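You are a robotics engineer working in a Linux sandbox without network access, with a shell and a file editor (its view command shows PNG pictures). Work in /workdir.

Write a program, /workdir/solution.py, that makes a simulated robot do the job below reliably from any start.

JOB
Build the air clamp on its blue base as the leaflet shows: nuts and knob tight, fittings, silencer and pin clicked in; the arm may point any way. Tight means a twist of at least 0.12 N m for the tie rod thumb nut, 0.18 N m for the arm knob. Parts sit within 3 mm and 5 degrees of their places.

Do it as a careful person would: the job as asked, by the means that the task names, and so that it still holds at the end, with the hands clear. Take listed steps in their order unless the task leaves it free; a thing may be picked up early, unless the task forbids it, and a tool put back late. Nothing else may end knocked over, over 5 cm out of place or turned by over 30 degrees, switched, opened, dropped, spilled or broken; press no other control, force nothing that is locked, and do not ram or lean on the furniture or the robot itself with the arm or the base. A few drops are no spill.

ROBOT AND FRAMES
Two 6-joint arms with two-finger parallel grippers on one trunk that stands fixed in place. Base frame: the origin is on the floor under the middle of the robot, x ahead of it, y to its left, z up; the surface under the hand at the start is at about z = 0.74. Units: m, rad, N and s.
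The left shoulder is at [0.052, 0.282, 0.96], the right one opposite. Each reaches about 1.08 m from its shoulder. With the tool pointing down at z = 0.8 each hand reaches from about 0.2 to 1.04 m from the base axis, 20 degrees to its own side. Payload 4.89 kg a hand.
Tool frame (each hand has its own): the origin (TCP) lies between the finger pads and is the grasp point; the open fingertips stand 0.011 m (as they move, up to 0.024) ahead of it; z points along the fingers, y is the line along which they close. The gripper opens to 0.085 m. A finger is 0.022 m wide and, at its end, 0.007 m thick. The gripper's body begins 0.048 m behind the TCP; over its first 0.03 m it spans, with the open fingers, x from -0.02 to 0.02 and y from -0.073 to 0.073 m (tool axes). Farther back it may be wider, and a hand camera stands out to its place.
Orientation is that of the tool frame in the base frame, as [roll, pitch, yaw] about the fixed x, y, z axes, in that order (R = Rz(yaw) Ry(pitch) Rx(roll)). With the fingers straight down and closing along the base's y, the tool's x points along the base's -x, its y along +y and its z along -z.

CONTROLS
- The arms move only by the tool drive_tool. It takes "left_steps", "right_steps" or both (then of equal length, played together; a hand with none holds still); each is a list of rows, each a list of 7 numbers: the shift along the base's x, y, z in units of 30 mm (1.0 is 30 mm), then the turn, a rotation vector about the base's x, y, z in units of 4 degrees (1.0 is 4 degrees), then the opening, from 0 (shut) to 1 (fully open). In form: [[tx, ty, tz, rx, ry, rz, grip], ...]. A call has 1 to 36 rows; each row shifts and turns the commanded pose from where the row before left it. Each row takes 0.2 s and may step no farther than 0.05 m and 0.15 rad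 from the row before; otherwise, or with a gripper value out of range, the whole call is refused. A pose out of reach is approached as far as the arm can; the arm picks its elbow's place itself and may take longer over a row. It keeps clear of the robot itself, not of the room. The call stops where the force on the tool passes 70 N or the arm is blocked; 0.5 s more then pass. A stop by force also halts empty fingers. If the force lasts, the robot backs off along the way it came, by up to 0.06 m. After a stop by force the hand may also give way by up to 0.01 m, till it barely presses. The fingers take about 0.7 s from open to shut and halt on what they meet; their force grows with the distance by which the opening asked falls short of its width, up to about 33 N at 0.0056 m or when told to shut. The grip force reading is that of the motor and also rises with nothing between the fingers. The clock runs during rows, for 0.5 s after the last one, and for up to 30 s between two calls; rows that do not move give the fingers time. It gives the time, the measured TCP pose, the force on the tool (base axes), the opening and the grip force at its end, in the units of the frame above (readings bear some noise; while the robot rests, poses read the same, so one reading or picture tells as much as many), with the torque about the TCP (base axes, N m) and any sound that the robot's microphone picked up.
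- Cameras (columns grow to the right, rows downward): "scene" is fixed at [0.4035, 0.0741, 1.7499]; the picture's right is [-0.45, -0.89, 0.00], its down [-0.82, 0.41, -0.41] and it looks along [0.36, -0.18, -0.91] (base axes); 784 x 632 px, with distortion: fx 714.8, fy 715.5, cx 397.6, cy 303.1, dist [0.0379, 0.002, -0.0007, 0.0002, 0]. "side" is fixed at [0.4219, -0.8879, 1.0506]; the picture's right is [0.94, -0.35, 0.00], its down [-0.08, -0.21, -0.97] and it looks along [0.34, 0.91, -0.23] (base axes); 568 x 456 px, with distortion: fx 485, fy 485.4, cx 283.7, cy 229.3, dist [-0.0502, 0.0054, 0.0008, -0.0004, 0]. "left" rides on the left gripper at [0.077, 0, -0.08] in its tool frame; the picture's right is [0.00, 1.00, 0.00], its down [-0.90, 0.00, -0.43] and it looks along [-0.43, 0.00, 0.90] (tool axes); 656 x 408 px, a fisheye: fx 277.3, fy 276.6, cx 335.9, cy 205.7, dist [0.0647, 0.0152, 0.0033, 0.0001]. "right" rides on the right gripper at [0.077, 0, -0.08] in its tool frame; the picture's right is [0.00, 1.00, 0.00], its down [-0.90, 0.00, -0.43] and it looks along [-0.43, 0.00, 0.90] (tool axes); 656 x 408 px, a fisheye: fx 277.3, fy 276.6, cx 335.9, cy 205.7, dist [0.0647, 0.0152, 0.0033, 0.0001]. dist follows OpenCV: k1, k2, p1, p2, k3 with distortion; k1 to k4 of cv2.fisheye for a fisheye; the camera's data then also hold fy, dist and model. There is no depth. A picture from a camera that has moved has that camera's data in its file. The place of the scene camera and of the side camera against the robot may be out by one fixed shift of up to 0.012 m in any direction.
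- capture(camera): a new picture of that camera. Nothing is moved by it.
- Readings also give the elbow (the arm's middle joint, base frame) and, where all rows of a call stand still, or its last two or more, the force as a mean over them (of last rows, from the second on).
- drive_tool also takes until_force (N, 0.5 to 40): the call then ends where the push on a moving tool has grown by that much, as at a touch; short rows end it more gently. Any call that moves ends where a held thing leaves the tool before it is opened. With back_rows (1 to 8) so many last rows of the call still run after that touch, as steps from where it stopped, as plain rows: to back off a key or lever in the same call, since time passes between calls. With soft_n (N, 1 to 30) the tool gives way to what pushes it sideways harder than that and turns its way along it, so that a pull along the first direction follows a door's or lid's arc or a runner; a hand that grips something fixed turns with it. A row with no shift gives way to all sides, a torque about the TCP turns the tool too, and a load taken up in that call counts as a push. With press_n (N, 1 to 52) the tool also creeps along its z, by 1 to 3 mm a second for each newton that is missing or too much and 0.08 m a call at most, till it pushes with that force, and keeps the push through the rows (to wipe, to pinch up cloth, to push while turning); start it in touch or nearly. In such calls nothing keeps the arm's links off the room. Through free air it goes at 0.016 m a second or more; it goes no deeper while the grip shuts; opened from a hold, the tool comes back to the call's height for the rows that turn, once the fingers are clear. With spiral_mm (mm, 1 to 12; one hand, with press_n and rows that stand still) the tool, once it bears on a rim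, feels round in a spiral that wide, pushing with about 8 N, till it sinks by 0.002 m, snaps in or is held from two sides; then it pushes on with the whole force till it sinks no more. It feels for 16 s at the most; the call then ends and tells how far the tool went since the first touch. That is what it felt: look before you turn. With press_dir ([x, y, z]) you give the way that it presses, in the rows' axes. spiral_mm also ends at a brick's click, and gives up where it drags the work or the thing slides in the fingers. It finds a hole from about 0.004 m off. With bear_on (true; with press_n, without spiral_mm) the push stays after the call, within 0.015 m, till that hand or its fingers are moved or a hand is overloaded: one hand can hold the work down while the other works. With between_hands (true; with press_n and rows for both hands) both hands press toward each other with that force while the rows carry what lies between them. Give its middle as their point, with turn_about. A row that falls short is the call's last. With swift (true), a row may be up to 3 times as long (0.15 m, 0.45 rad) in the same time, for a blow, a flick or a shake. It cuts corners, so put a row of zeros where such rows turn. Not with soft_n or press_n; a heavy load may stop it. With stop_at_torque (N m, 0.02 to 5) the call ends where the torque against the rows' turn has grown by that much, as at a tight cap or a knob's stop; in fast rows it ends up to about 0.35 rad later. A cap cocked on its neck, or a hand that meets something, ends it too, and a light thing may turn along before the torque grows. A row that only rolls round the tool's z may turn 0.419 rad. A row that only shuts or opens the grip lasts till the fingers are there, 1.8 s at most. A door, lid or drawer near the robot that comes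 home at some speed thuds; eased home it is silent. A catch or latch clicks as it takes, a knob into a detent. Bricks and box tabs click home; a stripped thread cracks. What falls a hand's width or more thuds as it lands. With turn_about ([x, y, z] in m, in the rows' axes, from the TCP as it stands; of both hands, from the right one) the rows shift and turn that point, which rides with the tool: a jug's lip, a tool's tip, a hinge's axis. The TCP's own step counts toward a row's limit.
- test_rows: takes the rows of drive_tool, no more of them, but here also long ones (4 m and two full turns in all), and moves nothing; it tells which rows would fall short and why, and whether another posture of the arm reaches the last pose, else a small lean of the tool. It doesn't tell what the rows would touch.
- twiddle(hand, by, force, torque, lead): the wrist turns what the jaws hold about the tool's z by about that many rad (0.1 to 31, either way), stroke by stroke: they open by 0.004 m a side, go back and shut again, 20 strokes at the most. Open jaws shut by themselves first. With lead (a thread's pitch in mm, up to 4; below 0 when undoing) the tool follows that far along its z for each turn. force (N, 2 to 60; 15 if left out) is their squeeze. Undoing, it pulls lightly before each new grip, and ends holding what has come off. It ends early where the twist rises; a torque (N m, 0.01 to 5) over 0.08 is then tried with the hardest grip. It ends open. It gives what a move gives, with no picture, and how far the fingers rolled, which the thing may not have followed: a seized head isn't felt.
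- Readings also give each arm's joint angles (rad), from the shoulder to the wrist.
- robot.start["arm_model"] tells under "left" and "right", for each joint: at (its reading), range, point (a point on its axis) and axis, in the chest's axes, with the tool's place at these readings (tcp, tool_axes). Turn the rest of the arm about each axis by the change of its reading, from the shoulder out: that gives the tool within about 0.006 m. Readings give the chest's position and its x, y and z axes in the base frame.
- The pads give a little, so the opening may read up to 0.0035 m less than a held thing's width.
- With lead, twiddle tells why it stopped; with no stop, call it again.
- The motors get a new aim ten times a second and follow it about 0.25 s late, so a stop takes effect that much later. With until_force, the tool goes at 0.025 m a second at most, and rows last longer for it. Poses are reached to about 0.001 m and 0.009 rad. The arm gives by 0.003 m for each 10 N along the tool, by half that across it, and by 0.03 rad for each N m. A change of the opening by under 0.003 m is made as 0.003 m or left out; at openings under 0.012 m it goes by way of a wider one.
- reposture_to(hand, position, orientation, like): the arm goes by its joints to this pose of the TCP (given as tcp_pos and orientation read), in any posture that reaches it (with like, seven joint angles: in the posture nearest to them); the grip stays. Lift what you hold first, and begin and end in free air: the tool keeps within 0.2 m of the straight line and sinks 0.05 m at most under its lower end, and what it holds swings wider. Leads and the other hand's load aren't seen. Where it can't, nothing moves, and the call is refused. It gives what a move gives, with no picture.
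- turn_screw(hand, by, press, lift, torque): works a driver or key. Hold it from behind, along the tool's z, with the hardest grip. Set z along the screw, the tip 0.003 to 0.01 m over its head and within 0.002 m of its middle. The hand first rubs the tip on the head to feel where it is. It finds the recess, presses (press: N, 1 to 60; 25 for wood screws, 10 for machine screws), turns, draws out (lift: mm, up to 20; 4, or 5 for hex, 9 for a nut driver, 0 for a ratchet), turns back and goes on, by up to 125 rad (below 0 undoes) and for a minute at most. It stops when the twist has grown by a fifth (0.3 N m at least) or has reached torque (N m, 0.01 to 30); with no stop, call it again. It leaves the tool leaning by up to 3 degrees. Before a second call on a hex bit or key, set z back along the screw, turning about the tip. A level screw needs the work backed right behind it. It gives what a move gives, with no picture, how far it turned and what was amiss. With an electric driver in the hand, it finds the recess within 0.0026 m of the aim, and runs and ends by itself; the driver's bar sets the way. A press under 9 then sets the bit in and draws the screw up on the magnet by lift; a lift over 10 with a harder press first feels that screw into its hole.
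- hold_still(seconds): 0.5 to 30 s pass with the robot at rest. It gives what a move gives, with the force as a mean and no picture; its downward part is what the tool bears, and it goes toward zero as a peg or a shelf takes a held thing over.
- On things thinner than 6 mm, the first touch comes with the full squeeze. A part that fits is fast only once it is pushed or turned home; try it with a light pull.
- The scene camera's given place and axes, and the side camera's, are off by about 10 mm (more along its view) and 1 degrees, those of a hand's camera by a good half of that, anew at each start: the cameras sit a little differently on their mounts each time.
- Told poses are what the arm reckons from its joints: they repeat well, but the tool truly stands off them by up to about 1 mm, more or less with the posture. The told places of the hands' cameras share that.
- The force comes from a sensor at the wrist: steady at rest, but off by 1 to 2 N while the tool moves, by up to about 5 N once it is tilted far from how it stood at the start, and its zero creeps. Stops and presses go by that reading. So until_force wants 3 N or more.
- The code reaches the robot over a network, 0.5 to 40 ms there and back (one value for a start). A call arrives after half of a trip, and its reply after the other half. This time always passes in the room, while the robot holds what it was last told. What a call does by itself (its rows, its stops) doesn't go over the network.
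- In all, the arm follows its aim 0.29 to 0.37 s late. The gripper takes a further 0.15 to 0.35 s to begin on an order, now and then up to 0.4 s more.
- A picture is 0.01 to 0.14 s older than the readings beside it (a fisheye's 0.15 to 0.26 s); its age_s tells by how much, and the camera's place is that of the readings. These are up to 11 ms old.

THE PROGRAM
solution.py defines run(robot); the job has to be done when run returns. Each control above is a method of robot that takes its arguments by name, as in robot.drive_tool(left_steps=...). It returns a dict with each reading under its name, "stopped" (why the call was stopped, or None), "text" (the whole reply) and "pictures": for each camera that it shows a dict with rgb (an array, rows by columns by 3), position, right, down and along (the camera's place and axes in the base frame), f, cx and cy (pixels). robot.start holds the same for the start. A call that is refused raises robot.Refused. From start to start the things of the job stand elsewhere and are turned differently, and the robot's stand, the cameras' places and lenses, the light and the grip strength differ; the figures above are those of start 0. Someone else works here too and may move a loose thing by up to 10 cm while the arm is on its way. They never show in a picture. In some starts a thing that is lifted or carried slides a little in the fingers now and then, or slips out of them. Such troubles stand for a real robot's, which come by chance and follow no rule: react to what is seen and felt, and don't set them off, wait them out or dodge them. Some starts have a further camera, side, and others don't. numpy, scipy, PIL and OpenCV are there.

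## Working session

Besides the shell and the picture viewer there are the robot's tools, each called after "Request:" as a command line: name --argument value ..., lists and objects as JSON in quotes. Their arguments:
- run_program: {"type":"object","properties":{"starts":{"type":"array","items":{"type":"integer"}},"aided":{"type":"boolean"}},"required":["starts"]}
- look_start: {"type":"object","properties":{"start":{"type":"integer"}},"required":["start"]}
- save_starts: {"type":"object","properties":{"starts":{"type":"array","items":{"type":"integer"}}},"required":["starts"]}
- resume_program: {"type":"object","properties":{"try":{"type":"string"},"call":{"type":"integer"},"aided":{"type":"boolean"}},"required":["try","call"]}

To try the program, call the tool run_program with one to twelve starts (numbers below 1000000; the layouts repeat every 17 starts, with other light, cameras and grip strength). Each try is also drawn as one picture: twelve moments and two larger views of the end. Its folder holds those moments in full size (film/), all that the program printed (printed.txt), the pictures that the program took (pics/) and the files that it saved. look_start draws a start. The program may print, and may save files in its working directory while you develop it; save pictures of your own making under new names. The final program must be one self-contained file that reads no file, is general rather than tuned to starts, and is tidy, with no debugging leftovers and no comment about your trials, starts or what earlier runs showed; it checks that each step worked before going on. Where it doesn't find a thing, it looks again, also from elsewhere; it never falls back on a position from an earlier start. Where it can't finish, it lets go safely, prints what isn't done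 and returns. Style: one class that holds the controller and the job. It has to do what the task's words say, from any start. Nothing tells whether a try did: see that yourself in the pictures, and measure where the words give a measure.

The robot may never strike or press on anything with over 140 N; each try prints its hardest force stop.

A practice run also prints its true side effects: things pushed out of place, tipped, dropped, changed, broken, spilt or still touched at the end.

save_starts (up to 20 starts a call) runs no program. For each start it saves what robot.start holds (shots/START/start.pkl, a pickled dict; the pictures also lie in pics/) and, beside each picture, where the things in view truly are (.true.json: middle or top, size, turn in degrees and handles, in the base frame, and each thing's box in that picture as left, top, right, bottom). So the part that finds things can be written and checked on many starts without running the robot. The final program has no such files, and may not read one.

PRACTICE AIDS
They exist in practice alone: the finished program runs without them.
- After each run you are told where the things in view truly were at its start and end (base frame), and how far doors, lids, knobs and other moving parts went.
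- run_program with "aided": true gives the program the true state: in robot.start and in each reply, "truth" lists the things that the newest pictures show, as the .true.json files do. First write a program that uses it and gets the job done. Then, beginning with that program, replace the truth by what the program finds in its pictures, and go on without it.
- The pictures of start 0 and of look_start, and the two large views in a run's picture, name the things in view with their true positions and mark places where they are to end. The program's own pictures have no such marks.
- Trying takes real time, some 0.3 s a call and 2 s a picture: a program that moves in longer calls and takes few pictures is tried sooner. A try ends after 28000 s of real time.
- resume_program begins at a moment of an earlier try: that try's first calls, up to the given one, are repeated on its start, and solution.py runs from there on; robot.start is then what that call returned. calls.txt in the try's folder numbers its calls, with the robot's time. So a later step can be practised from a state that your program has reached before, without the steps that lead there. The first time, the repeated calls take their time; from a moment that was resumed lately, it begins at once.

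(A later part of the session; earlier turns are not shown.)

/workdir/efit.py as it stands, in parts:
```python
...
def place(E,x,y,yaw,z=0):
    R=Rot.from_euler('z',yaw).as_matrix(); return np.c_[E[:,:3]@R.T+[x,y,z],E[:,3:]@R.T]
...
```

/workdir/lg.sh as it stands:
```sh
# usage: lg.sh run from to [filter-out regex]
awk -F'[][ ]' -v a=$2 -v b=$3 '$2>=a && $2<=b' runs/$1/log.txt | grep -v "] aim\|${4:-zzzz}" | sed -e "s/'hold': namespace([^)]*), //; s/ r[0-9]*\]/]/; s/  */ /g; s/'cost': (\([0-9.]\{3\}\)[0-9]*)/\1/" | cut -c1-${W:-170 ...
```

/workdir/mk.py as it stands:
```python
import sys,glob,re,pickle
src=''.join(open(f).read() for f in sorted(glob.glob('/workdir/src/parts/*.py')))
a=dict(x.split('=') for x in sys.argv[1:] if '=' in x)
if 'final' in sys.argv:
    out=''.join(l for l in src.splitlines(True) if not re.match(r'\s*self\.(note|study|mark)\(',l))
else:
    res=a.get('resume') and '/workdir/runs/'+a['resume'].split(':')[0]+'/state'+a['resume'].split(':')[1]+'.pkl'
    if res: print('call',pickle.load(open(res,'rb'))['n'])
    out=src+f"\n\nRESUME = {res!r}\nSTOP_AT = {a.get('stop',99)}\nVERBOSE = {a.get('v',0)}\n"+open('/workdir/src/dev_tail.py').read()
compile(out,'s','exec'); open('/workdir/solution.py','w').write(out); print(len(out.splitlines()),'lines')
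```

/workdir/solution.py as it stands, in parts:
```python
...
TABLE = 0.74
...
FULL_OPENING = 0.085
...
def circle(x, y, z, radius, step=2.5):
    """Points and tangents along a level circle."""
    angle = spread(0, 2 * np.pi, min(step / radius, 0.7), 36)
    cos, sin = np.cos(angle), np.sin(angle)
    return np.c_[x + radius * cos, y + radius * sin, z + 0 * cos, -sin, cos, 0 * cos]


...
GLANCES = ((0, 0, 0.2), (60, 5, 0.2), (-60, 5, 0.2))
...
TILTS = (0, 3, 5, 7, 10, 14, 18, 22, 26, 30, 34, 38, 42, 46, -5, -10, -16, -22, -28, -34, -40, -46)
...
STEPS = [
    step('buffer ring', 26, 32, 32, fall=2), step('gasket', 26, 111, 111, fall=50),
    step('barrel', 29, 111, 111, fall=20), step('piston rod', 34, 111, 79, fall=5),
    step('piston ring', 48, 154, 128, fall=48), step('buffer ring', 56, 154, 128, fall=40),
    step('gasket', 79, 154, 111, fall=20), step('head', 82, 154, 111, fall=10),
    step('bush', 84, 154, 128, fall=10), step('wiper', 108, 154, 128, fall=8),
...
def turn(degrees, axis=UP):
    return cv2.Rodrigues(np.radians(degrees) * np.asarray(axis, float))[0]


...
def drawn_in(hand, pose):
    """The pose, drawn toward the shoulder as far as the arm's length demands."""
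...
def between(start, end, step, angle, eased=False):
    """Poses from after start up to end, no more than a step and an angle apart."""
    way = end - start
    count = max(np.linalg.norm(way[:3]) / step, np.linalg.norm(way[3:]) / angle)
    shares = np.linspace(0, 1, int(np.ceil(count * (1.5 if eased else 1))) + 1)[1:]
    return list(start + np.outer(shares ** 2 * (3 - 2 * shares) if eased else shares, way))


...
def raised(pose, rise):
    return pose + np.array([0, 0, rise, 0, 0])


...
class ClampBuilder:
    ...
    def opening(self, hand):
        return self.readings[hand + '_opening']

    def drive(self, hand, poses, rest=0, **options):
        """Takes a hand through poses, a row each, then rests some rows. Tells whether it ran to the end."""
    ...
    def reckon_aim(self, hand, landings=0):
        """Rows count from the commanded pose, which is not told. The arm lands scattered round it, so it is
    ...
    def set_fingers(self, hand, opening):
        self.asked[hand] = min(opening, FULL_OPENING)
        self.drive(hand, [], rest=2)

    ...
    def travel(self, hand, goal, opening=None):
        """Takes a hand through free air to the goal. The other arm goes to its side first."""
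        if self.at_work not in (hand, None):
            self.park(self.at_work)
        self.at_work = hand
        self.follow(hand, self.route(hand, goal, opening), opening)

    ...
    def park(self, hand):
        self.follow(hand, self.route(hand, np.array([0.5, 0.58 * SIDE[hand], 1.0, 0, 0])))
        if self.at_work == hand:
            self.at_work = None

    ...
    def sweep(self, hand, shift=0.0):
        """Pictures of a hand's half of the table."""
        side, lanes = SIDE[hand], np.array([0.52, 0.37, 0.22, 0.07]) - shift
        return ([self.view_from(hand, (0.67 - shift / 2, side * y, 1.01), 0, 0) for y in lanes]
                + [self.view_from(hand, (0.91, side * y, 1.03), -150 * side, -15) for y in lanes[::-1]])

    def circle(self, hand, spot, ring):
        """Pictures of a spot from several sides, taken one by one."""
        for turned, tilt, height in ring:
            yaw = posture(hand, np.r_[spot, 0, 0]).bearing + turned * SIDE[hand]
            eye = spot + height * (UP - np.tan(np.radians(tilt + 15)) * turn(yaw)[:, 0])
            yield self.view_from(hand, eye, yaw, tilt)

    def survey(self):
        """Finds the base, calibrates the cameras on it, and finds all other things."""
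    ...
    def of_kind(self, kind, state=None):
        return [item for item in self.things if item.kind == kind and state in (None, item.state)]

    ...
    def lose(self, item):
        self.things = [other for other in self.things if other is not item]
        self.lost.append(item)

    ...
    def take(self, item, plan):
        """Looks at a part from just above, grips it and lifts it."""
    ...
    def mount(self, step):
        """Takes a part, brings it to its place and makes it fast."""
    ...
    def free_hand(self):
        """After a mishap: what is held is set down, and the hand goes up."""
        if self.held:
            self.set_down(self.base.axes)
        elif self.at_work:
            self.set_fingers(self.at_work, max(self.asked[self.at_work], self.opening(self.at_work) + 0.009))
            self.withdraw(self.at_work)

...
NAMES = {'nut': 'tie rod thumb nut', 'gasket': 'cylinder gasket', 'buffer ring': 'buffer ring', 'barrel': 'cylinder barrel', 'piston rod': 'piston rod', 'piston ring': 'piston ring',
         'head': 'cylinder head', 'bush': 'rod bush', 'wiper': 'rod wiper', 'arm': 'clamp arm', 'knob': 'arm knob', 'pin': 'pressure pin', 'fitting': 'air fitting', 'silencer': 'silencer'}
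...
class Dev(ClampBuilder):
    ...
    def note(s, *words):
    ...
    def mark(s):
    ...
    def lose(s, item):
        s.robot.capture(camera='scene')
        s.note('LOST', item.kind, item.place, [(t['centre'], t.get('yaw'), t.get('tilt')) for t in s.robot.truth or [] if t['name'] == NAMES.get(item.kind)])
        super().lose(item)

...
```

```bash
cd /workdir; cat > src/exp1.py <<'EOF'


class Exp(Dev):
    def head(s):
        s.robot.capture(camera='scene')
        return [(t['name'][-6:], t['centre'], t.get('yaw')) for t in s.robot.truth or [] if t['name'] == 'cylinder head' or 'nut' in t['name'] and t['centre'][2] > 0.8]

    def ft(s, hand, *w):
        r = s.readings
        s.note(*w, 'F', np.round(r[hand + '_ft_force'], 1), 'T', np.round(r[hand + '_ft_torque'], 2), 'op', r[hand + '_opening'] * 1000, r[hand + '_gripper_force'], 'tcp', np.array(r[hand + '_tcp_pos']) * 1000, 'j', round(np.degrees(r[hand + '_joint angles'][6])))

    def roll(s, hand, degrees, **o):
        aim = s.aims[hand]
        n = int(np.ceil(abs(degrees) / 23.5))
        z = aim.axes[:, 2]
        rows = [[0, 0, 0, *map(float, z * degrees / n / 4), s.asked[hand] / FULL_OPENING]] * n
        s.readings = s.robot.drive_tool(**{hand + '_steps': rows}, **o)
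        aim.axes = turn(degrees, z) @ aim.axes
        if s.readings['stopped']:
            s.reckon_aim(hand)

    def screw(s, hand, item, torque, lead):
        s.held = None
        width = s.opening(hand)
        s.ft(hand, 'begin')
        s.note(s.head())
        sign = None
        for k in range(9):
            s.set_fingers(hand, width + 0.008)
            s.ft(hand, 'open')
            j = np.degrees(s.readings[hand + '_joint angles'][6])
            if sign is None:
                s.roll(hand, 10)
                sign = np.sign(np.degrees(s.readings[hand + '_joint angles'][6]) - j)
                j = np.degrees(s.readings[hand + '_joint angles'][6])
            s.roll(hand, -150 - sign * j)
            if k:
                rows = [[*map(float, s.aims[hand].axes[:, 2] * 0.83 / 30), 0, 0, 0, s.asked[hand] / FULL_OPENING]]
                s.readings = s.robot.drive_tool(**{hand + '_steps': rows})
            s.ft(hand, 'back')
            s.set_fingers(hand, width - (0.0015 if k < 4 else 0.0025))
            s.ft(hand, 'shut')
            if k in (0, 1, 4):
                for p in range(6):
                    s.roll(hand, 50)
                    s.ft(hand, '  roll')
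            else:
                s.roll(hand, 300, stop_at_torque=0.07)
                s.ft(hand, '  ROLL', s.readings['stopped'])
            s.note(k, s.head())
            if s.readings['stopped']:
                break
        raise SystemExit


def run(robot):
    dev = Exp(robot)
    try:
        dev.mount(STEPS[11])
    except SystemExit:
        pass
    except Exception:
        print(_tb.format_exc()[-900:])
EOF
python mk.py resume=032_start1:10 && cat src/exp1.py >> solution.py
```

```text
call 223
1418 lines
```

Request:
resume_program --try "032_start1" --call 223 --aided true

```text
start 1: the program ran to its end; ended at 517 s after 23 calls; force stops 0; side effects: ac nut3 is still touched; picture: runs/033_start1/film.png
truly, at the start (base frame, m): cylinder gasket middle [0.815, 0.345, 0.755], turned -90.0 degrees; cylinder gasket middle [0.903, 0.345, 0.755], turned -90.0 degrees; buffer ring middle [0.744, 0.342, 0.744], turned 173.0 degrees; buffer ring middle [0.642, 0.314, 0.744], turned 91.0 degrees; cylinder barrel middle [0.973, 0.146, 0.765], turned -90.0 degrees; piston rod middle [0.71, 0.235, 0.8], turned 62.0 degrees; piston ring middle [0.96, 0.258, 0.744], turned 150.0 degrees; cylinder head middle [0.823, 0.221, 0.749], turned 53.0 degrees; rod bush middle [0.93, -0.118, 0.752], turned 53.0 degrees; rod wiper middle [0.798, -0.091, 0.744], turned 89.0 degrees; clamp arm middle [0.682, 0.107, 0.747], turned 24.0 degrees; tie rod thumb nut middle [0.748, -0.063, 0.751], turned 18.0 degrees; tie rod thumb nut middle [0.668, -0.357, 0.751], turned -120.0 degrees; tie rod thumb nut middle [0.912, -0.2, 0.751], turned -14.0 degrees; tie rod thumb nut middle [0.706, -0.057, 0.751], turned 63.0 degrees; arm knob middle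 [0.655, -0.07, 0.749], turned -26.0 degrees
truly, at the end (base frame, m): cylinder gasket middle [0.864, 0.039, 0.767], turned 90.0 degrees; cylinder gasket middle [0.864, 0.039, 0.82], turned -90.0 degrees; buffer ring middle [0.864, 0.039, 0.8], turned 153.0 degrees; buffer ring middle [0.864, 0.039, 0.77], turned 16.0 degrees; cylinder barrel middle [0.864, 0.039, 0.794], turned -90.0 degrees; piston rod middle [0.864, 0.039, 0.834], turned 47.0 degrees; piston ring middle [0.864, 0.039, 0.792], turned 131.0 degrees; cylinder head middle [0.864, 0.039, 0.831], turned -90.0 degrees; rod bush middle [0.863, 0.039, 0.836], turned 70.0 degrees; rod wiper middle [0.864, 0.04, 0.852], turned 105.0 degrees; clamp arm middle [0.682, 0.107, 0.747], turned 24.0 degrees; tie rod thumb nut middle [0.748, -0.063, 0.751], turned 18.0 degrees; tie rod thumb nut middle [0.668, -0.357, 0.751], turned -120.0 degrees; tie rod thumb nut middle [0.912, -0.2, 0.751], turned -14.0 degrees; tie rod thumb nut middle [0.883, 0.004, 0.856], turned 124.0 degrees; arm knob middle [0.655, -0.07, 0.749], turned -26.0 degrees
```

```bash
cd /workdir; cut -c1-230 runs/033_start1/log.txt | grep -v "truth-est" | tail -30; cat runs/033_start1/printed.txt | tail
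```

```text
[223 0s r1] plan nut [ 0.707 -0.057  0.74 ] {'cost': (2.9062925430389774), 'hand': 'left', 'hold': namespace(width=0.0157, low=0.011, top=0.022, yaw=0, aside=0.0), 'take': ([  0.705,  -0.056,   0.776, -30.   ,   5.   ]), 'put': ([
[225 487s r5] confirm nut 1.46 [ 0.158  0.128 -0.   ] -0.00
[228 492s r9] gripped nut 16.00 15.70
[229 492s r11] slide nut 0.23 2.05
[232 498s r20] slide nut 0.14 1.07
[234 501s r25] touch nut [-0.013 -0.319 -0.299] [0.6, -0.6, 0.0] 0
[234 501s r25] begin F [ 0.6 -0.6  0. ] T [ 0.02  0.04 -0.02] op 16.00 43.60 tcp [880.9   4.9 880.5] j -12
[235 501s r26] [('r head', [0.864, 0.039, 0.831], -90.0), ('mb nut', [0.883, 0.004, 0.857], 63.0)]
[236 502s r28] open F [ 0.4 -0.4 -0.4] T [ 0.05  0.04 -0.01] op 23.70 0.10 tcp [880.9   4.8 880.5] j -12
[238 505s r31] back F [-0.4 -0.1 -1.1] T [ 0.01 -0.06 -0.02] op 23.70 0.10 tcp [880.4   4.9 881.3] j 150
[239 507s r36] shut F [ 0.4  0.2 -0.9] T [-0.01 -0.02 -0.02] op 15.30 1.40 tcp [880.9   5.4 880.3] j 150
[240 508s r41]   roll F [ 3.7  1.2 -1. ] T [-0.08 -0.11  0.01] op 15.50 2.70 tcp [881.7   5.9 880.5] j 99
[241 509s r46]   roll F [ 4.  -3.1 -0.5] T [ 0.07 -0.01 -0.01] op 15.30 2.90 tcp [881.5   4.6 880.4] j 50
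[242 511s r52]   roll F [ 0.2 -2.2 -0.2] T [-0.01  0.01 -0.01] op 15.30 1.10 tcp [880.5   4.8 880.5] j 0
[243 512s r59]   roll F [ 1.7 -0.4 -1.7] T [0.02 0.06 0.01] op 15.50 3.00 tcp [881.2   5.5 880.5] j -50
[244 514s r67]   roll F [ 4.1 -1.1 -0.4] T [ 0.04 -0.1   0.01] op 15.50 6.60 tcp [881.6   5.1 880.5] j -100
[245 516s r80] CALL drive_tool stopped in row 3 (left hand): the held thing left the tool; the commanded pose is now the measured one None
[245 516s r80]   roll F [ 1.5 -2.1 -0.5] T [-0.07  0.05 -0.01] op 15.30 2.60 tcp [881.    4.4 880.5] j -150
[246 516s r81] 0 [('r head', [0.864, 0.039, 0.831], -90.0), ('mb nut', [0.883, 0.004, 0.856], 124.0)]
```

```bash
cd /workdir; python - <<'EOF'
s=open('src/exp1.py').read()
a=s.index("            s.set_fingers(hand, width - (0.0015"); b=s.index("        raise SystemExit")
s=s[:a]+'''            s.set_fingers(hand, width - (0.002 if k < 3 else 0.003))
            s.ft(hand, 'shut')
            if k in (3,):
                for p in range(6):
                    s.roll(hand, 50)
                    s.ft(hand, '  roll')
            else:
                s.roll(hand, 300, stop_at_torque=0.08)
                s.ft(hand, '  ROLL', s.readings['stopped'])
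            s.note(k, s.head())
            if s.readings['stopped'] and k > 5:
                break
        s.set_fingers(hand, width + 0.008)
        s.roll(hand, -20 - sign * np.degrees(s.readings[hand + '_joint angles'][6]))
        s.ft(hand, 'back')
        s.set_fingers(hand, 0)
        s.ft(hand, 'shut')
        for p in range(14):
            s.roll(hand, 3)
            s.ft(hand, '  tight', s.readings.get('heard'))
            if abs(s.readings[hand + '_ft_torque'][2]) > 0.3:
                break
        s.note(s.head())
'''+s[b:]
open('src/exp1.py','w').write(s)
EOF
python mk.py resume=032_start1:10 && cat src/exp1.py >> solution.py
```

```text
call 223
1418 lines
```

Request:
resume_program --try "032_start1" --call 223 --aided true

```text
start 1: the program ran to its end; ended at 593 s after 74 calls; force stops 0; side effects: ac nut3 is still touched; picture: runs/034_start1/film.png
truly, at the start (base frame, m): cylinder gasket middle [0.815, 0.345, 0.755], turned -90.0 degrees; cylinder gasket middle [0.903, 0.345, 0.755], turned -90.0 degrees; buffer ring middle [0.744, 0.342, 0.744], turned 173.0 degrees; buffer ring middle [0.642, 0.314, 0.744], turned 91.0 degrees; cylinder barrel middle [0.973, 0.146, 0.765], turned -90.0 degrees; piston rod middle [0.71, 0.235, 0.8], turned 62.0 degrees; piston ring middle [0.96, 0.258, 0.744], turned 150.0 degrees; cylinder head middle [0.823, 0.221, 0.749], turned 53.0 degrees; rod bush middle [0.93, -0.118, 0.752], turned 53.0 degrees; rod wiper middle [0.798, -0.091, 0.744], turned 89.0 degrees; clamp arm middle [0.682, 0.107, 0.747], turned 24.0 degrees; tie rod thumb nut middle [0.748, -0.063, 0.751], turned 18.0 degrees; tie rod thumb nut middle [0.668, -0.357, 0.751], turned -120.0 degrees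; tie rod thumb nut middle [0.912, -0.2, 0.751], turned -14.0 degrees; tie rod thumb nut middle [0.706, -0.057, 0.751], turned 63.0 degrees; arm knob middle [0.655, -0.07, 0.749], turned -26.0 degrees
truly, at the end (base frame, m): cylinder gasket middle [0.865, 0.039, 0.767], turned 90.0 degrees; cylinder gasket middle [0.865, 0.04, 0.82], turned -90.0 degrees; cylinder barrel middle [0.864, 0.04, 0.794], turned -90.0 degrees; piston rod middle [0.865, 0.04, 0.834], turned 46.0 degrees; cylinder head middle [0.864, 0.039, 0.831], turned -90.0 degrees; rod bush middle [0.864, 0.04, 0.836], turned 79.0 degrees; rod wiper middle [0.864, 0.04, 0.852], turned 99.0 degrees; clamp arm middle [0.682, 0.107, 0.747], turned 24.0 degrees; tie rod thumb nut middle [0.748, -0.063, 0.751], turned 18.0 degrees; tie rod thumb nut middle [0.668, -0.357, 0.751], turned -120.0 degrees; tie rod thumb nut middle [0.912, -0.2, 0.751], turned -14.0 degrees; tie rod thumb nut middle [0.883, 0.004, 0.851], turned 41.0 degrees; arm knob middle [0.655, -0.07, 0.749], turned -26.0 degrees; pressure pin middle [0.71, -0.402, 0.76], turned -64.0 degrees; air fitting middle [0.724, -0.21, 0.776], turned -90.0 degrees; air fitting middle [0.724, -0.25, 0.776], turned -90.0 degrees
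```

```bash
cd /workdir; cut -c1-200 runs/034_start1/log.txt | grep -v "truth-est\|] open\|] back" | sed -e 's/  */ /g' | tail -62; cat runs/034_start1/printed.txt | tail
```

```text
[223 0s r1] plan nut [ 0.707 -0.057 0.74 ] {'cost': (2.9062925430389774), 'hand': 'left', 'hold': namespace(width=0.0157, low=0.011, top=0.022, yaw=0, aside=0.0), 'take': ([ 0.705, -0.056, 0.776,
[225 487s r5] confirm nut 1.66 [-0.142 -0.101 -0. ] -0.00
[228 492s r9] gripped nut 16.00 15.70
[229 492s r11] slide nut 0.00 2.08
[232 499s r20] slide nut -0.20 1.09
[234 501s r26] touch nut [-0.367 -0.061 -0.496] [-0.1, -0.1, 0.2] 0
[234 501s r26] begin F [-0.1 -0.1 0.2] T [-0.04 0.02 -0.01] op 16.00 44.20 tcp [880.8 5.1 880.8] j -12
[235 501s r27] [('r head', [0.864, 0.039, 0.831], -90.0), ('mb nut', [0.883, 0.004, 0.857], 63.0)]
[239 507s r38] shut F [-0.7 -0.7 -0.7] T [ 0.01 -0.04 -0.01] op 14.80 3.50 tcp [880.9 5.4 880.6] j 150
[240 511s r55] ROLL None F [ 4. -3. -0.4] T [0.04 0.03 0.01] op 15.30 4.70 tcp [881.6 4.6 880.7] j -150
[241 511s r56] 0 [('r head', [0.864, 0.039, 0.831], -90.0), ('mb nut', [0.883, 0.004, 0.856], 125.0)]
[245 518s r67] shut F [ 0.4 -0.3 -0.5] T [-0.05 0.05 -0.01] op 16.00 7.30 tcp [881.3 5.2 880.4] j 150
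[246 522s r83] ROLL None F [ 2.7 -2.7 0. ] T [-0.06 -0.02 -0.01] op 15.30 4.50 tcp [882. 4.8 879.8] j -150
[247 522s r84] 1 [('r head', [0.864, 0.039, 0.831], -90.0), ('mb nut', [0.883, 0.004, 0.855], 170.0)]
[251 529s r95] shut F [-0.1 0.1 -1. ] T [-0.05 -0.03 0. ] op 16.00 6.60 tcp [881. 5.5 878.9] j 150
[252 533s r111] ROLL None F [ 2.4 -2.8 -0.4] T [-0.03 -0.06 -0.01] op 15.30 5.10 tcp [882.2 4.9 878.8] j -150
[253 533s r112] 2 [('r head', [0.864, 0.039, 0.831], -90.0), ('mb nut', [0.883, 0.004, 0.854], -145.0)]
[257 540s r121] shut F [ 0.2 0.1 -0.7] T [-0.07 0.05 -0.02] op 16.00 15.40 tcp [881.3 5. 878.2] j 150
[258 541s r127] roll F [ 3.1 -1.2 -0.9] T [0.04 0.13 0.01] op 16.40 17.10 tcp [881.8 5.4 878.2] j 100
[259 542s r134] roll F [-0.1 -1.3 -1.3] T [ 0.13 -0.07 0. ] op 15.50 13.90 tcp [881.8 4.7 878.4] j 50
[260 544s r140] roll F [ 2.6 -2.8 -0.6] T [-0.06 0.05 -0.01] op 14.80 12.20 tcp [881.7 4.6 878.6] j 0
[261 545s r148] roll F [ 0.8 -1.3 -1.2] T [-0.03 0.07 0. ] op 15.30 13.30 tcp [881.6 4.7 878.4] j -50
[262 546s r155] roll F [ 1.9 -0.3 -0.8] T [ 0.02 0.09 -0.04] op 15.30 14.50 tcp [881.8 4.8 878.3] j -100
[263 547s r163] roll F [ 2.1 -1.7 0.2] T [0.08 0.03 0.01] op 15.30 13.00 tcp [881.9 4.7 878.1] j -150
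[264 547s r164] 3 [('r head', [0.864, 0.039, 0.831], -90.0), ('mb nut', [0.883, 0.004, 0.853], -101.0)]
[268 554s r179] shut F [-4.1 -1. -0.6] T [ 0.03 -0.04 0.01] op 16.00 16.70 tcp [881.3 5. 877.5] j 150
[269 558s r196] ROLL None F [ 1.8 -1.8 -0.4] T [0.02 0.04 0.02] op 15.30 14.80 tcp [882. 4.8 877.8] j -150
[270 558s r198] 4 [('r head', [0.864, 0.039, 0.831], -90.0), ('mb nut', [0.883, 0.004, 0.852], -56.0)]
[274 565s r218] shut F [-2.2 -0.8 -0.9] T [-0.03 0.11 -0.01] op 16.00 15.90 tcp [881.3 5.2 877. ] j 150
[275 568s r237] ROLL None F [ 2. -1.9 -0.7] T [0.06 0.1 0. ] op 15.30 13.80 tcp [881.9 4.9 876.9] j -150
[276 568s r238] 5 [('r head', [0.863, 0.039, 0.831], -90.0), ('mb nut', [0.883, 0.004, 0.852], -11.0)]
[280 575s r259] shut F [-3.6 -0.7 -0.5] T [-0.01 0.02 0. ] op 16.00 16.40 tcp [881.6 5.2 875.9] j 150
[281 578s r270] CALL drive_tool stopped in row 13 (left hand): the torque grew by the amount asked; the commanded pose is now the measured one None
[281 578s r270] ROLL stopped in row 13 (left hand): the torque grew by the amount asked; the commanded pose is now the measured one F [-0.2 -1.1 -1.1] T [ 0.09 0.02 -0.08] op 15.50 16.40 tcp [882.2
[282 578s r271] 6 [('r head', [0.864, 0.039, 0.831], -90.0), ('mb nut', [0.883, 0.004, 0.851], 60.0)]
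[285 583s r276] shut F [ 1.3 -2.2 -1.2] T [ 0. 0.06 -0.06] op 15.50 43.80 tcp [881.7 4.4 876.1] j 20
[286 584s r279] tight None F [-0.1 -0.8 -0.5] T [ 0.06 -0.04 -0.06] op 15.30 42.90 tcp [881.4 4.3 876. ] j 17
[287 585s r281] tight None F [-3.5 -0.7 0.1] T [0.09 0.01 0.05] op 15.30 43.70 tcp [881.4 4.4 876.1] j 14
[288 586s r284] tight None F [ 0.7 -1.5 0. ] T [0.16 0.04 0.14] op 14.80 43.20 tcp [881.3 4.4 876.1] j 11
[289 587s r287] tight None F [ 0.6 -1.7 -0.6] T [0.17 0.05 0.14] op 14.80 43.90 tcp [881.3 4.4 876.1] j 8
[290 588s r290] tight None F [ 2. -0.8 -0.6] T [0.08 0.08 0.14] op 14.80 43.90 tcp [881.4 4.5 876. ] j 5
[291 589s r293] tight None F [-3.7 -0.2 -0.1] T [0.03 0.04 0.18] op 14.80 43.40 tcp [881.3 4.5 876. ] j 2
[292 590s r295] tight None F [ 0.5 -0.1 -0.2] T [-0.04 0.04 0.22] op 14.80 44.00 tcp [881.3 4.5 876. ] j -1
[293 590s r298] tight None F [-3.4 -0.5 0.1] T [ 0.09 -0.06 0.25] op 14.80 44.10 tcp [881.3 4.5 876. ] j -4
[294 591s r300] tight None F [-0.8 -1.2 0. ] T [-0.03 -0.05 0.22] op 15.30 43.90 tcp [881.3 4.5 876. ] j -6
[295 592s r302] tight None F [-3.1 0. -0.6] T [ 0.06 -0.01 0.22] op 15.30 43.50 tcp [881.3 4.5 876. ] j -10
[296 593s r304] tight None F [ 0. -1.1 0.1] T [-0.06 0.03 0.35] op 15.30 44.50 tcp [881.2 4.5 875.9] j -13
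[297 593s r305] [('r head', [0.864, 0.039, 0.831], -90.0), ('mb nut', [0.883, 0.004, 0.851], 41.0)]
```

```bash
cd /workdir; for f in runs/029_start0 runs/032_start*; do grep -B1 "TROUBLE.*slipped" $f/log.txt | grep LOST | sed -e "s|^|$(basename $f) |" | cut -c1-260; done; grep -h "found again" runs/029_start0/log.txt runs/032*/log.txt | cut -c1-120
```

```text
032_start1 [271 890s r1217] LOST nut [ 0.672 -0.348  0.83 ] [([0.865, 0.002, 0.851], 23.0, 0), ([0.668, -0.356, 0.751], -112.0, 0), ([0.912, -0.2, 0.751], -14.0, 0), ([0.827, 0.006, 0.851], 98.0, 0)]
032_start4 [197 428s r516] LOST bush [ 0.649 -0.151  0.832] [([0.644, -0.152, 0.752], -95.0, 0)]
032_start5 [78 185s r295] LOST buffer ring [0.654 0.234 0.88 ] [([0.642, 0.257, 0.744], -96.0, 0), ([1.001, -0.083, 0.744], 1.0, 0)]
032_start5 [240 541s r619] LOST wiper [ 0.681 -0.335  0.857] [([0.65, -0.353, 0.744], 106.0, 180)]
032_start5 [305 957s r1134] LOST nut [ 0.662 -0.455  0.903] [([0.632, -0.567, 0.748], 166.0, 88), ([0.883, -0.196, 0.851], -74.0, 0), ([1.01, -0.199, 0.751], 86.0, 0), ([0.845, -0.196, 0.851], 46.0, 0)]
032_start7 [126 290s r375] LOST gasket [0.855 0.09  0.869] [([0.848, 0.133, 0.748], 149.0, 8), ([0.903, 0.349, 0.755], -91.0, 0)]
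[611 1709s r2070] found again knob [ 0.833 -0.267  0.828] [ 0.825 -0.33   0.74 ]
[279 906s r1231] found again nut [ 0.672 -0.348  0.83 ] [ 0.668 -0.356  0.74 ]
[261 831s r995] found again nut [ 0.741 -0.358  0.74 ] [ 0.66  -0.341  0.74 ]
[205 443s r525] found again bush [ 0.649 -0.151  0.832] [ 0.644 -0.152  0.74 ]
[87 210s r319] found again buffer ring [0.654 0.234 0.88 ] [0.642 0.256 0.74 ]
[248 556s r629] found again wiper [ 0.681 -0.335  0.857] [ 0.65  -0.354  0.74 ]
[347 1035s r1195] TROUBLE the nut was not found again
[390 1121s r1270] TROUBLE the nut was not found again
[433 1207s r1341] TROUBLE the nut was not found again
[476 1293s r1416] TROUBLE the nut was not found again
[310 825s r938] found again nut [ 0.8   -0.509  0.74 ] [ 0.855 -0.499  0.74 ]
[136 313s r400] found again gasket [0.855 0.09  0.869] [0.847 0.133 0.754]
[154 349s r430] found again gasket [0.846 0.134 0.754] [0.859 0.152 0.74 ]
[265 569s r631] found again nut [ 0.874 -0.29   0.74 ] [ 0.954 -0.27   0.74 ]
```

```bash
cd /workdir; cat dv.py u9.py; grep -h "] plan " runs/032_start[2348]/log.txt | sed -e "s/'hold': namespace([^)]*), //; s/ r[0-9]*\]/]/; s/  */ /g; s/'cost': (\([0-9.]\{3\}\)[0-9]*)/\1/" | grep "fitting\|silencer\|pin\|knob\|arm" | cut -c1-200
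```

```text
import numpy as np, cv2, pickle, glob, sys, time, types, importlib.util
np.set_printoptions(precision=2, suppress=True, linewidth=200)
def source(): return ''.join(open(f).read() for f in sorted(glob.glob('/workdir/src/parts/*.py')))
open('/tmp/job_now.py','w').write(source())
sp=importlib.util.spec_from_file_location('job','/tmp/job_now.py'); J=importlib.util.module_from_spec(sp); sp.loader.exec_module(J)
from t1 import truth
SETS={0:'runs/027_start0',**{i:f'runs/028_start{i}' for i in (1,2,3,4,5,6,10,14)}}
NAMES={'tie rod thumb nut':'nut','cylinder gasket':'gasket','buffer ring':'buffer ring','cylinder barrel':'barrel','piston rod':'piston rod','piston ring':'piston ring','cylinder head':'head','rod bush':'bush','rod wiper':'wiper','clamp arm':'arm','arm knob':'knob'}
J.ClampBuilder.note=lambda s,*w: VERB and print(*w)
VERB=[]
def shot(run,n,b=None):
    d=glob.glob(f'/workdir/runs/{run}*')[0]; p=pickle.load(open(f'{d}/my_{n}.pkl','rb')); b=b or builder(0); b.errors=p['errors']; b.grey=p['grey']
    b.things=[J.thing(*t) for t in p['things']]; b.base=b.things[0] if b.things else None; p['picture']['rgb']=np.ascontiguousarray(cv2.imread(f'{d}/my_{n}.png')[...,::-1])
    v=b.make_view(p['hand'],p['picture'],p['readings']); v.rec=p; return b,v
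def builder(s=0):
    return J.ClampBuilder(types.SimpleNamespace(start=pickle.load(open(f'shots/{s%17}/start.pkl','rb'))))
def load(s):
    b=builder(s); V=[]
    for k,p in enumerate(pickle.load(open(SETS[s]+'/my_views.pkl','rb'))):
        p['rgb']=np.ascontiguousarray(cv2.imread(f'{SETS[s]}/my_{k}.png')[...,::-1]); v=b.make_view(p['hand'],p,p['now']); v.tag=p['tag']; v.k=k; V.append(v)
    return b,V
def true_thing(t):
    k=NAMES[t['name']]; yaw=t['yaw']-(90 if k in('gasket','barrel','head') else 0); R=J.turn(yaw)
    p=np.r_[t['centre'][:2],t['foot_top_z'][0]]
    return J.thing(k,p,R)
def overlay(b,v,items,scale=3,box=None,rot=True,plain=False,centre=None):
    im=cv2.resize(np.clip((v.lens['rgb']*128./v.grey)[...,::-1],0,255).astype(np.uint8),None,fx=scale,fy=scale,interpolation=cv2.INTER_CUBIC); U=[]
    for it in items:
        P,u,n=b.seen_edges(v,it); U.append(u)
        if not plain:
            for q in (u+.5)*scale-.5: cv2.circle(im,(int(q[0]*16),int(q[1]*16)),14,(255,0,255),-1,cv2.LINE_AA,4)
    if box:
        it=items[0]; c=b.project(v,it.place+it.axes[:,2]*it.model.height/2 if centre is None else centre)*scale
        x=int(np.clip(c[0]-box[0]/2,0,im.shape[1]-box[0])); y=int(np.clip(c[1]-box[1]/2,0,im.shape[0]-box[1])); im=im[y:y+box[1],x:x+box[0]]
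    return np.ascontiguousarray(im[::-1,::-1] if rot else im)
def grid(ims,cols):
    ims=list(ims)
    while len(ims)%cols: ims.append(np.zeros_like(ims[0]))
    return np.vstack([np.hstack(ims[i:i+cols]) for i in range(0,len(ims),cols)])
from dv import *
LEAF={0:(1.031,-.139,-1),1:(1.045,.089,-5.7),2:(1.045,-.066,-3.3),3:(1.076,.037,0),4:(1.056,-.057,1.7),5:(1.055,-.239,-3.6),6:(.985,-.045,-1),10:(1.032,-.098,0),14:(1.025,-.014,.6)}
def world(s):
    b=builder(s); T=[true_thing(t) for t in truth(s)]; G=[t for t in T if t.kind=='gasket']
    if s in LEAF:
        F=[J.thing(*t) for t in pickle.load(open(f'/tmp/found{s}.pkl','rb'))[1]]; base=F[0]; T+=[t for t in F if t.kind in('pin','fitting','silencer')]
        sil=[t for t in T if t.kind=='silencer'][0]; l=LEAF[s]
        X=[J.thing('fitting rack',[sil.place[0],sil.place[1]+.06,.74],J.turn(90),'fixed'),J.thing('leaflet',[l[0],l[1],.74],J.turn(l[2])@J.turn(-57,(0,1,0)),'fixed')]
    else:
        base=J.thing('base',[.864,round((G[0].place[1]-0.305)/.01)*.01,.74]); X=[]
    base.state='fixed'; b.base=base
    b.things=[base,J.thing('gasket rack',np.r_[(G[0].place+G[1].place)[:2]/2,.74],state='fixed')]+X+T
    return b
if __name__=='__main__':
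  for s in eval(sys.argv[1]):
    b=world(s); L=[]; t0=time.time(); side=1 if b.base.place[1]<0.02 else -1; u=J.turn(100*side)[:,0]
    for st in J.STEPS:
        C=[t for t in b.things if t.kind==st.kind and t.state=='loose']
        if not C: continue
        tg=J.thing(st.kind,b.base.place+st.at)
        if st.kind=='arm': tg.axes=J.turn(100*side); tg.place+=0.029*u
        if st.kind=='pin': tg.place+=0.061*u
        P=[(b.plan(c,tg,st.top,st.fall),c) for c in C]; ok=[p for p in P if p[0]]
        if ok:
            p,c=min(ok,key=lambda p:p[0].cost); L.append(f"{st.kind[:4]}:{p.hand[0]}{p.take[4]:.0f}/{p.take[3]:.0f}>{p.put[3]:.0f}"+(f"v{p.short*1000:.0f}" if p.short else '')+(f" c{p.cost:.0f}" if p.cost>4 else '')); b.at_work=p.hand
        else:
            c=C[0]; p=b.plan(c); L.append(f"{st.kind.upper()}@{c.place[:2].round(2)}h{J.heading(c):.0f}"+(f" RELAY {p.hand[0]}{p.take[4]:.0f}" if p else ' NONE'))
        c.place,c.axes,c.state=tg.place,tg.axes,'built'
        if st.kind=='nut': c.place=c.place-[0,0,.006]
    print(s,b.base.place[1].round(2),' '.join(L),round(time.time()-t0),flush=True)
[306 1270s] plan arm [ 0.751 -0.237 0.74 ] {0.4, 'hand': 'right', 'take': ([ 0.751, -0.237, 0.766, -36.37 , 0. ]), 'put': ([ 0.859, -0.082, 0.894, 100. , 0. ]), 'short': 0}
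[321 1298s] plan knob [ 0.642 -0.304 0.74 ] {0.0, 'hand': 'right', 'take': ([ 0.642, -0.304, 0.77 , 0. , 0. ]), 'put': ([ 0.864, -0.111, 0.919, 15. , 0. ]), 'short': 0}
[349 1524s] plan silencer [ 0.723 -0.441 0.761] {1.2, 'hand': 'right', 'take': ([ 0.719, -0.44 , 0.799, -15. , 18. ]), 'put': ([ 0.809, -0.111, 0.796, 0. , 18. ]), 'short': 0}
[366 1558s] plan fitting [ 0.723 -0.401 0.761] {0.9, 'hand': 'right', 'take': ([ 0.719, -0.4 , 0.799, -15. , 14. ]), 'put': ([ 0.809, -0.077, 0.796, 0. , 14. ]), 'short': 0}
[389 1604s] plan fitting [ 0.723 -0.36 0.761] {0.9, 'hand': 'right', 'take': ([ 0.719, -0.36 , 0.799, 0. , 14. ]), 'put': ([ 0.809, -0.146, 0.796, 15. , 14. ]), 'short': 0}
[410 1640s] plan pin [ 0.619 -0.161 0.74 ] {0.2, 'hand': 'right', 'take': ([ 0.617, -0.161, 0.791, 15. , 3. ]), 'put': ([ 0.853, -0.051, 0.909, 15. , 3. ]), 'short': 0}
[321 1284s] plan arm [ 0.891 -0.265 0.74 ] {1.3, 'hand': 'right', 'take': ([ 0.889, -0.267, 0.767, 33.012, 7. ]), 'put': ([ 0.858, 0.009, 0.895, 80. , 7. ]), 'short': 0}
[341 1341s] plan knob [ 0.665 -0.283 0.74 ] {2.3, 'hand': 'left', 'take': ([ 0.664, -0.282, 0.771, -45. , 3. ]), 'put': ([ 0.862, 0.04 , 0.92 , -15. , 3. ]), 'short': 0}
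[375 1603s] plan silencer [ 0.724 -0.29 0.761] {1.3, 'hand': 'left', 'take': ([ 0.721, -0.287, 0.799, -45. , 18. ]), 'put': ([ 0.809, 0.04 , 0.796, 0. , 18. ]), 'short': 0}
[394 1640s] plan fitting [ 0.723 -0.209 0.761] {0.9, 'hand': 'left', 'take': ([ 0.72 , -0.207, 0.799, -30. , 14. ]), 'put': ([ 0.809, 0.075, 0.796, -15. , 14. ]), 'short': 0}
[417 1686s] plan fitting [ 0.724 -0.249 0.761] {1.1, 'hand': 'left', 'take': ([ 0.72 , -0.247, 0.799, -30. , 14. ]), 'put': ([ 0.809, 0.006, 0.796, 0. , 14. ]), 'short': 0}
[440 1730s] plan pin [0.765 0.131 0.74 ] {0.6, 'hand': 'left', 'take': ([ 0.762, 0.132, 0.792, -15. , 7. ]), 'put': ([ 0.849, -0.018, 0.91 , -30. , 7. ]), 'short': 0}
[315 1248s] plan arm [ 0.681 -0.079 0.74 ] {0.9, 'hand': 'right', 'take': ([ 0.681, -0.079, 0.766, 100.165, 0. ]), 'put': ([ 0.859, -0.032, 0.894, 100. , 0. ]), 'short': 0}
[330 1276s] plan knob [ 0.987 -0.248 0.74 ] {3.8, 'hand': 'right', 'take': ([ 0.984, -0.249, 0.771, 15. , 7. ]), 'put': ([ 0.861, -0.061, 0.92 , 15. , 7. ]), 'short': 0}
[357 1449s] plan silencer [ 0.724 -0.39 0.761] {1.2, 'hand': 'right', 'take': ([ 0.72 , -0.389, 0.799, -15. , 18. ]), 'put': ([ 0.809, -0.06 , 0.796, 0. , 18. ]), 'short': 0}
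[406 1585s] plan fitting [ 0.724 -0.31 0.761] {1.0, 'hand': 'right', 'take': ([ 0.72 , -0.31 , 0.799, 0. , 14. ]), 'put': ([ 0.809, -0.026, 0.796, 0. , 14. ]), 'short': 0}
[427 1626s] plan fitting [ 0.724 -0.35 0.761] {0.9, 'hand': 'right', 'take': ([ 0.72 , -0.35 , 0.799, 0. , 14. ]), 'put': ([ 0.809, -0.095, 0.796, 15. , 14. ]), 'short': 0}
[448 1663s] plan pin [ 0.816 -0.33 0.74 ] {0.5, 'hand': 'right', 'take': ([ 0.813, -0.33 , 0.792, 0. , 7. ]), 'put': ([ 0.85 , -0.002, 0.91 , 30. , 7. ]), 'short': 0}
```

```bash
cd /workdir; cat > src/exp2.py <<'EOF'


class Exp(Dev):
    def chaos(s):
        s.survey()
        s.mark()
        rng = np.random.default_rng(int(s.robot.start['left_tcp_pos'][0] * 1e4))
        forced = rng.random() < 0.5
        for kind in ('fitting', 'silencer', 'pin', 'nut', 'bush', 'knob', 'piston rod', 'fitting', 'nut', 'arm'):
            try:
                tilts = (-40, -34, -28, 0, 10, 22) if forced else TILTS
                plans = [(p, i) for i in s.of_kind(kind, 'loose') for t in (tilts[:3], tilts) if (p := s.plan(i, tilts=t))]
                if not plans:
                    continue
                plan, item = plans[0]
                s.take(item, plan)
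                hand = plan.hand
                pose = drawn_in(hand, raised(s.pose(hand), 0.11))
                s.travel(hand, pose)
                if forced:
                    tipped = pose + (0, 0, 0, 0, rng.uniform(30, 95))
                    tipped[4] = min(tipped[4], 50)
                    s.drive(hand, [drawn_in(hand, p) for p in between(pose, tipped, 0.02, 7)])
                s.held = None
                s.set_fingers(hand, s.opening(hand) + 0.02)
                s.drive(hand, [], rest=10)
                s.note('DROP', kind, forced, item.place)
                s.lose(item)
                s.lost.pop()
                first = s.robot.n
                spot = np.r_[item.place[:2], TABLE]
                list(s.circle('left' if spot[1] > -0.02 else 'right', spot, GLANCES))
                s.note('GLANCES', kind, first, s.robot.n, *spot[:2] * 1000)
            except RuntimeError as trouble:
                s.note('TROUBLE', trouble)
                s.lost = []
                s.free_hand()
        first = s.robot.n
        s.sweep('left'), s.sweep('right')
        s.note('SWEEP', first, s.robot.n)
        s.park('right')


NAMES.update({'silencer': 'air silencer'})


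def run(robot):
    dev = Exp(robot)
    try:
        dev.chaos()
    except Exception:
        print(_tb.format_exc()[-900:])
EOF
python mk.py && cat src/exp2.py >> solution.py
```

```text
1418 lines
```

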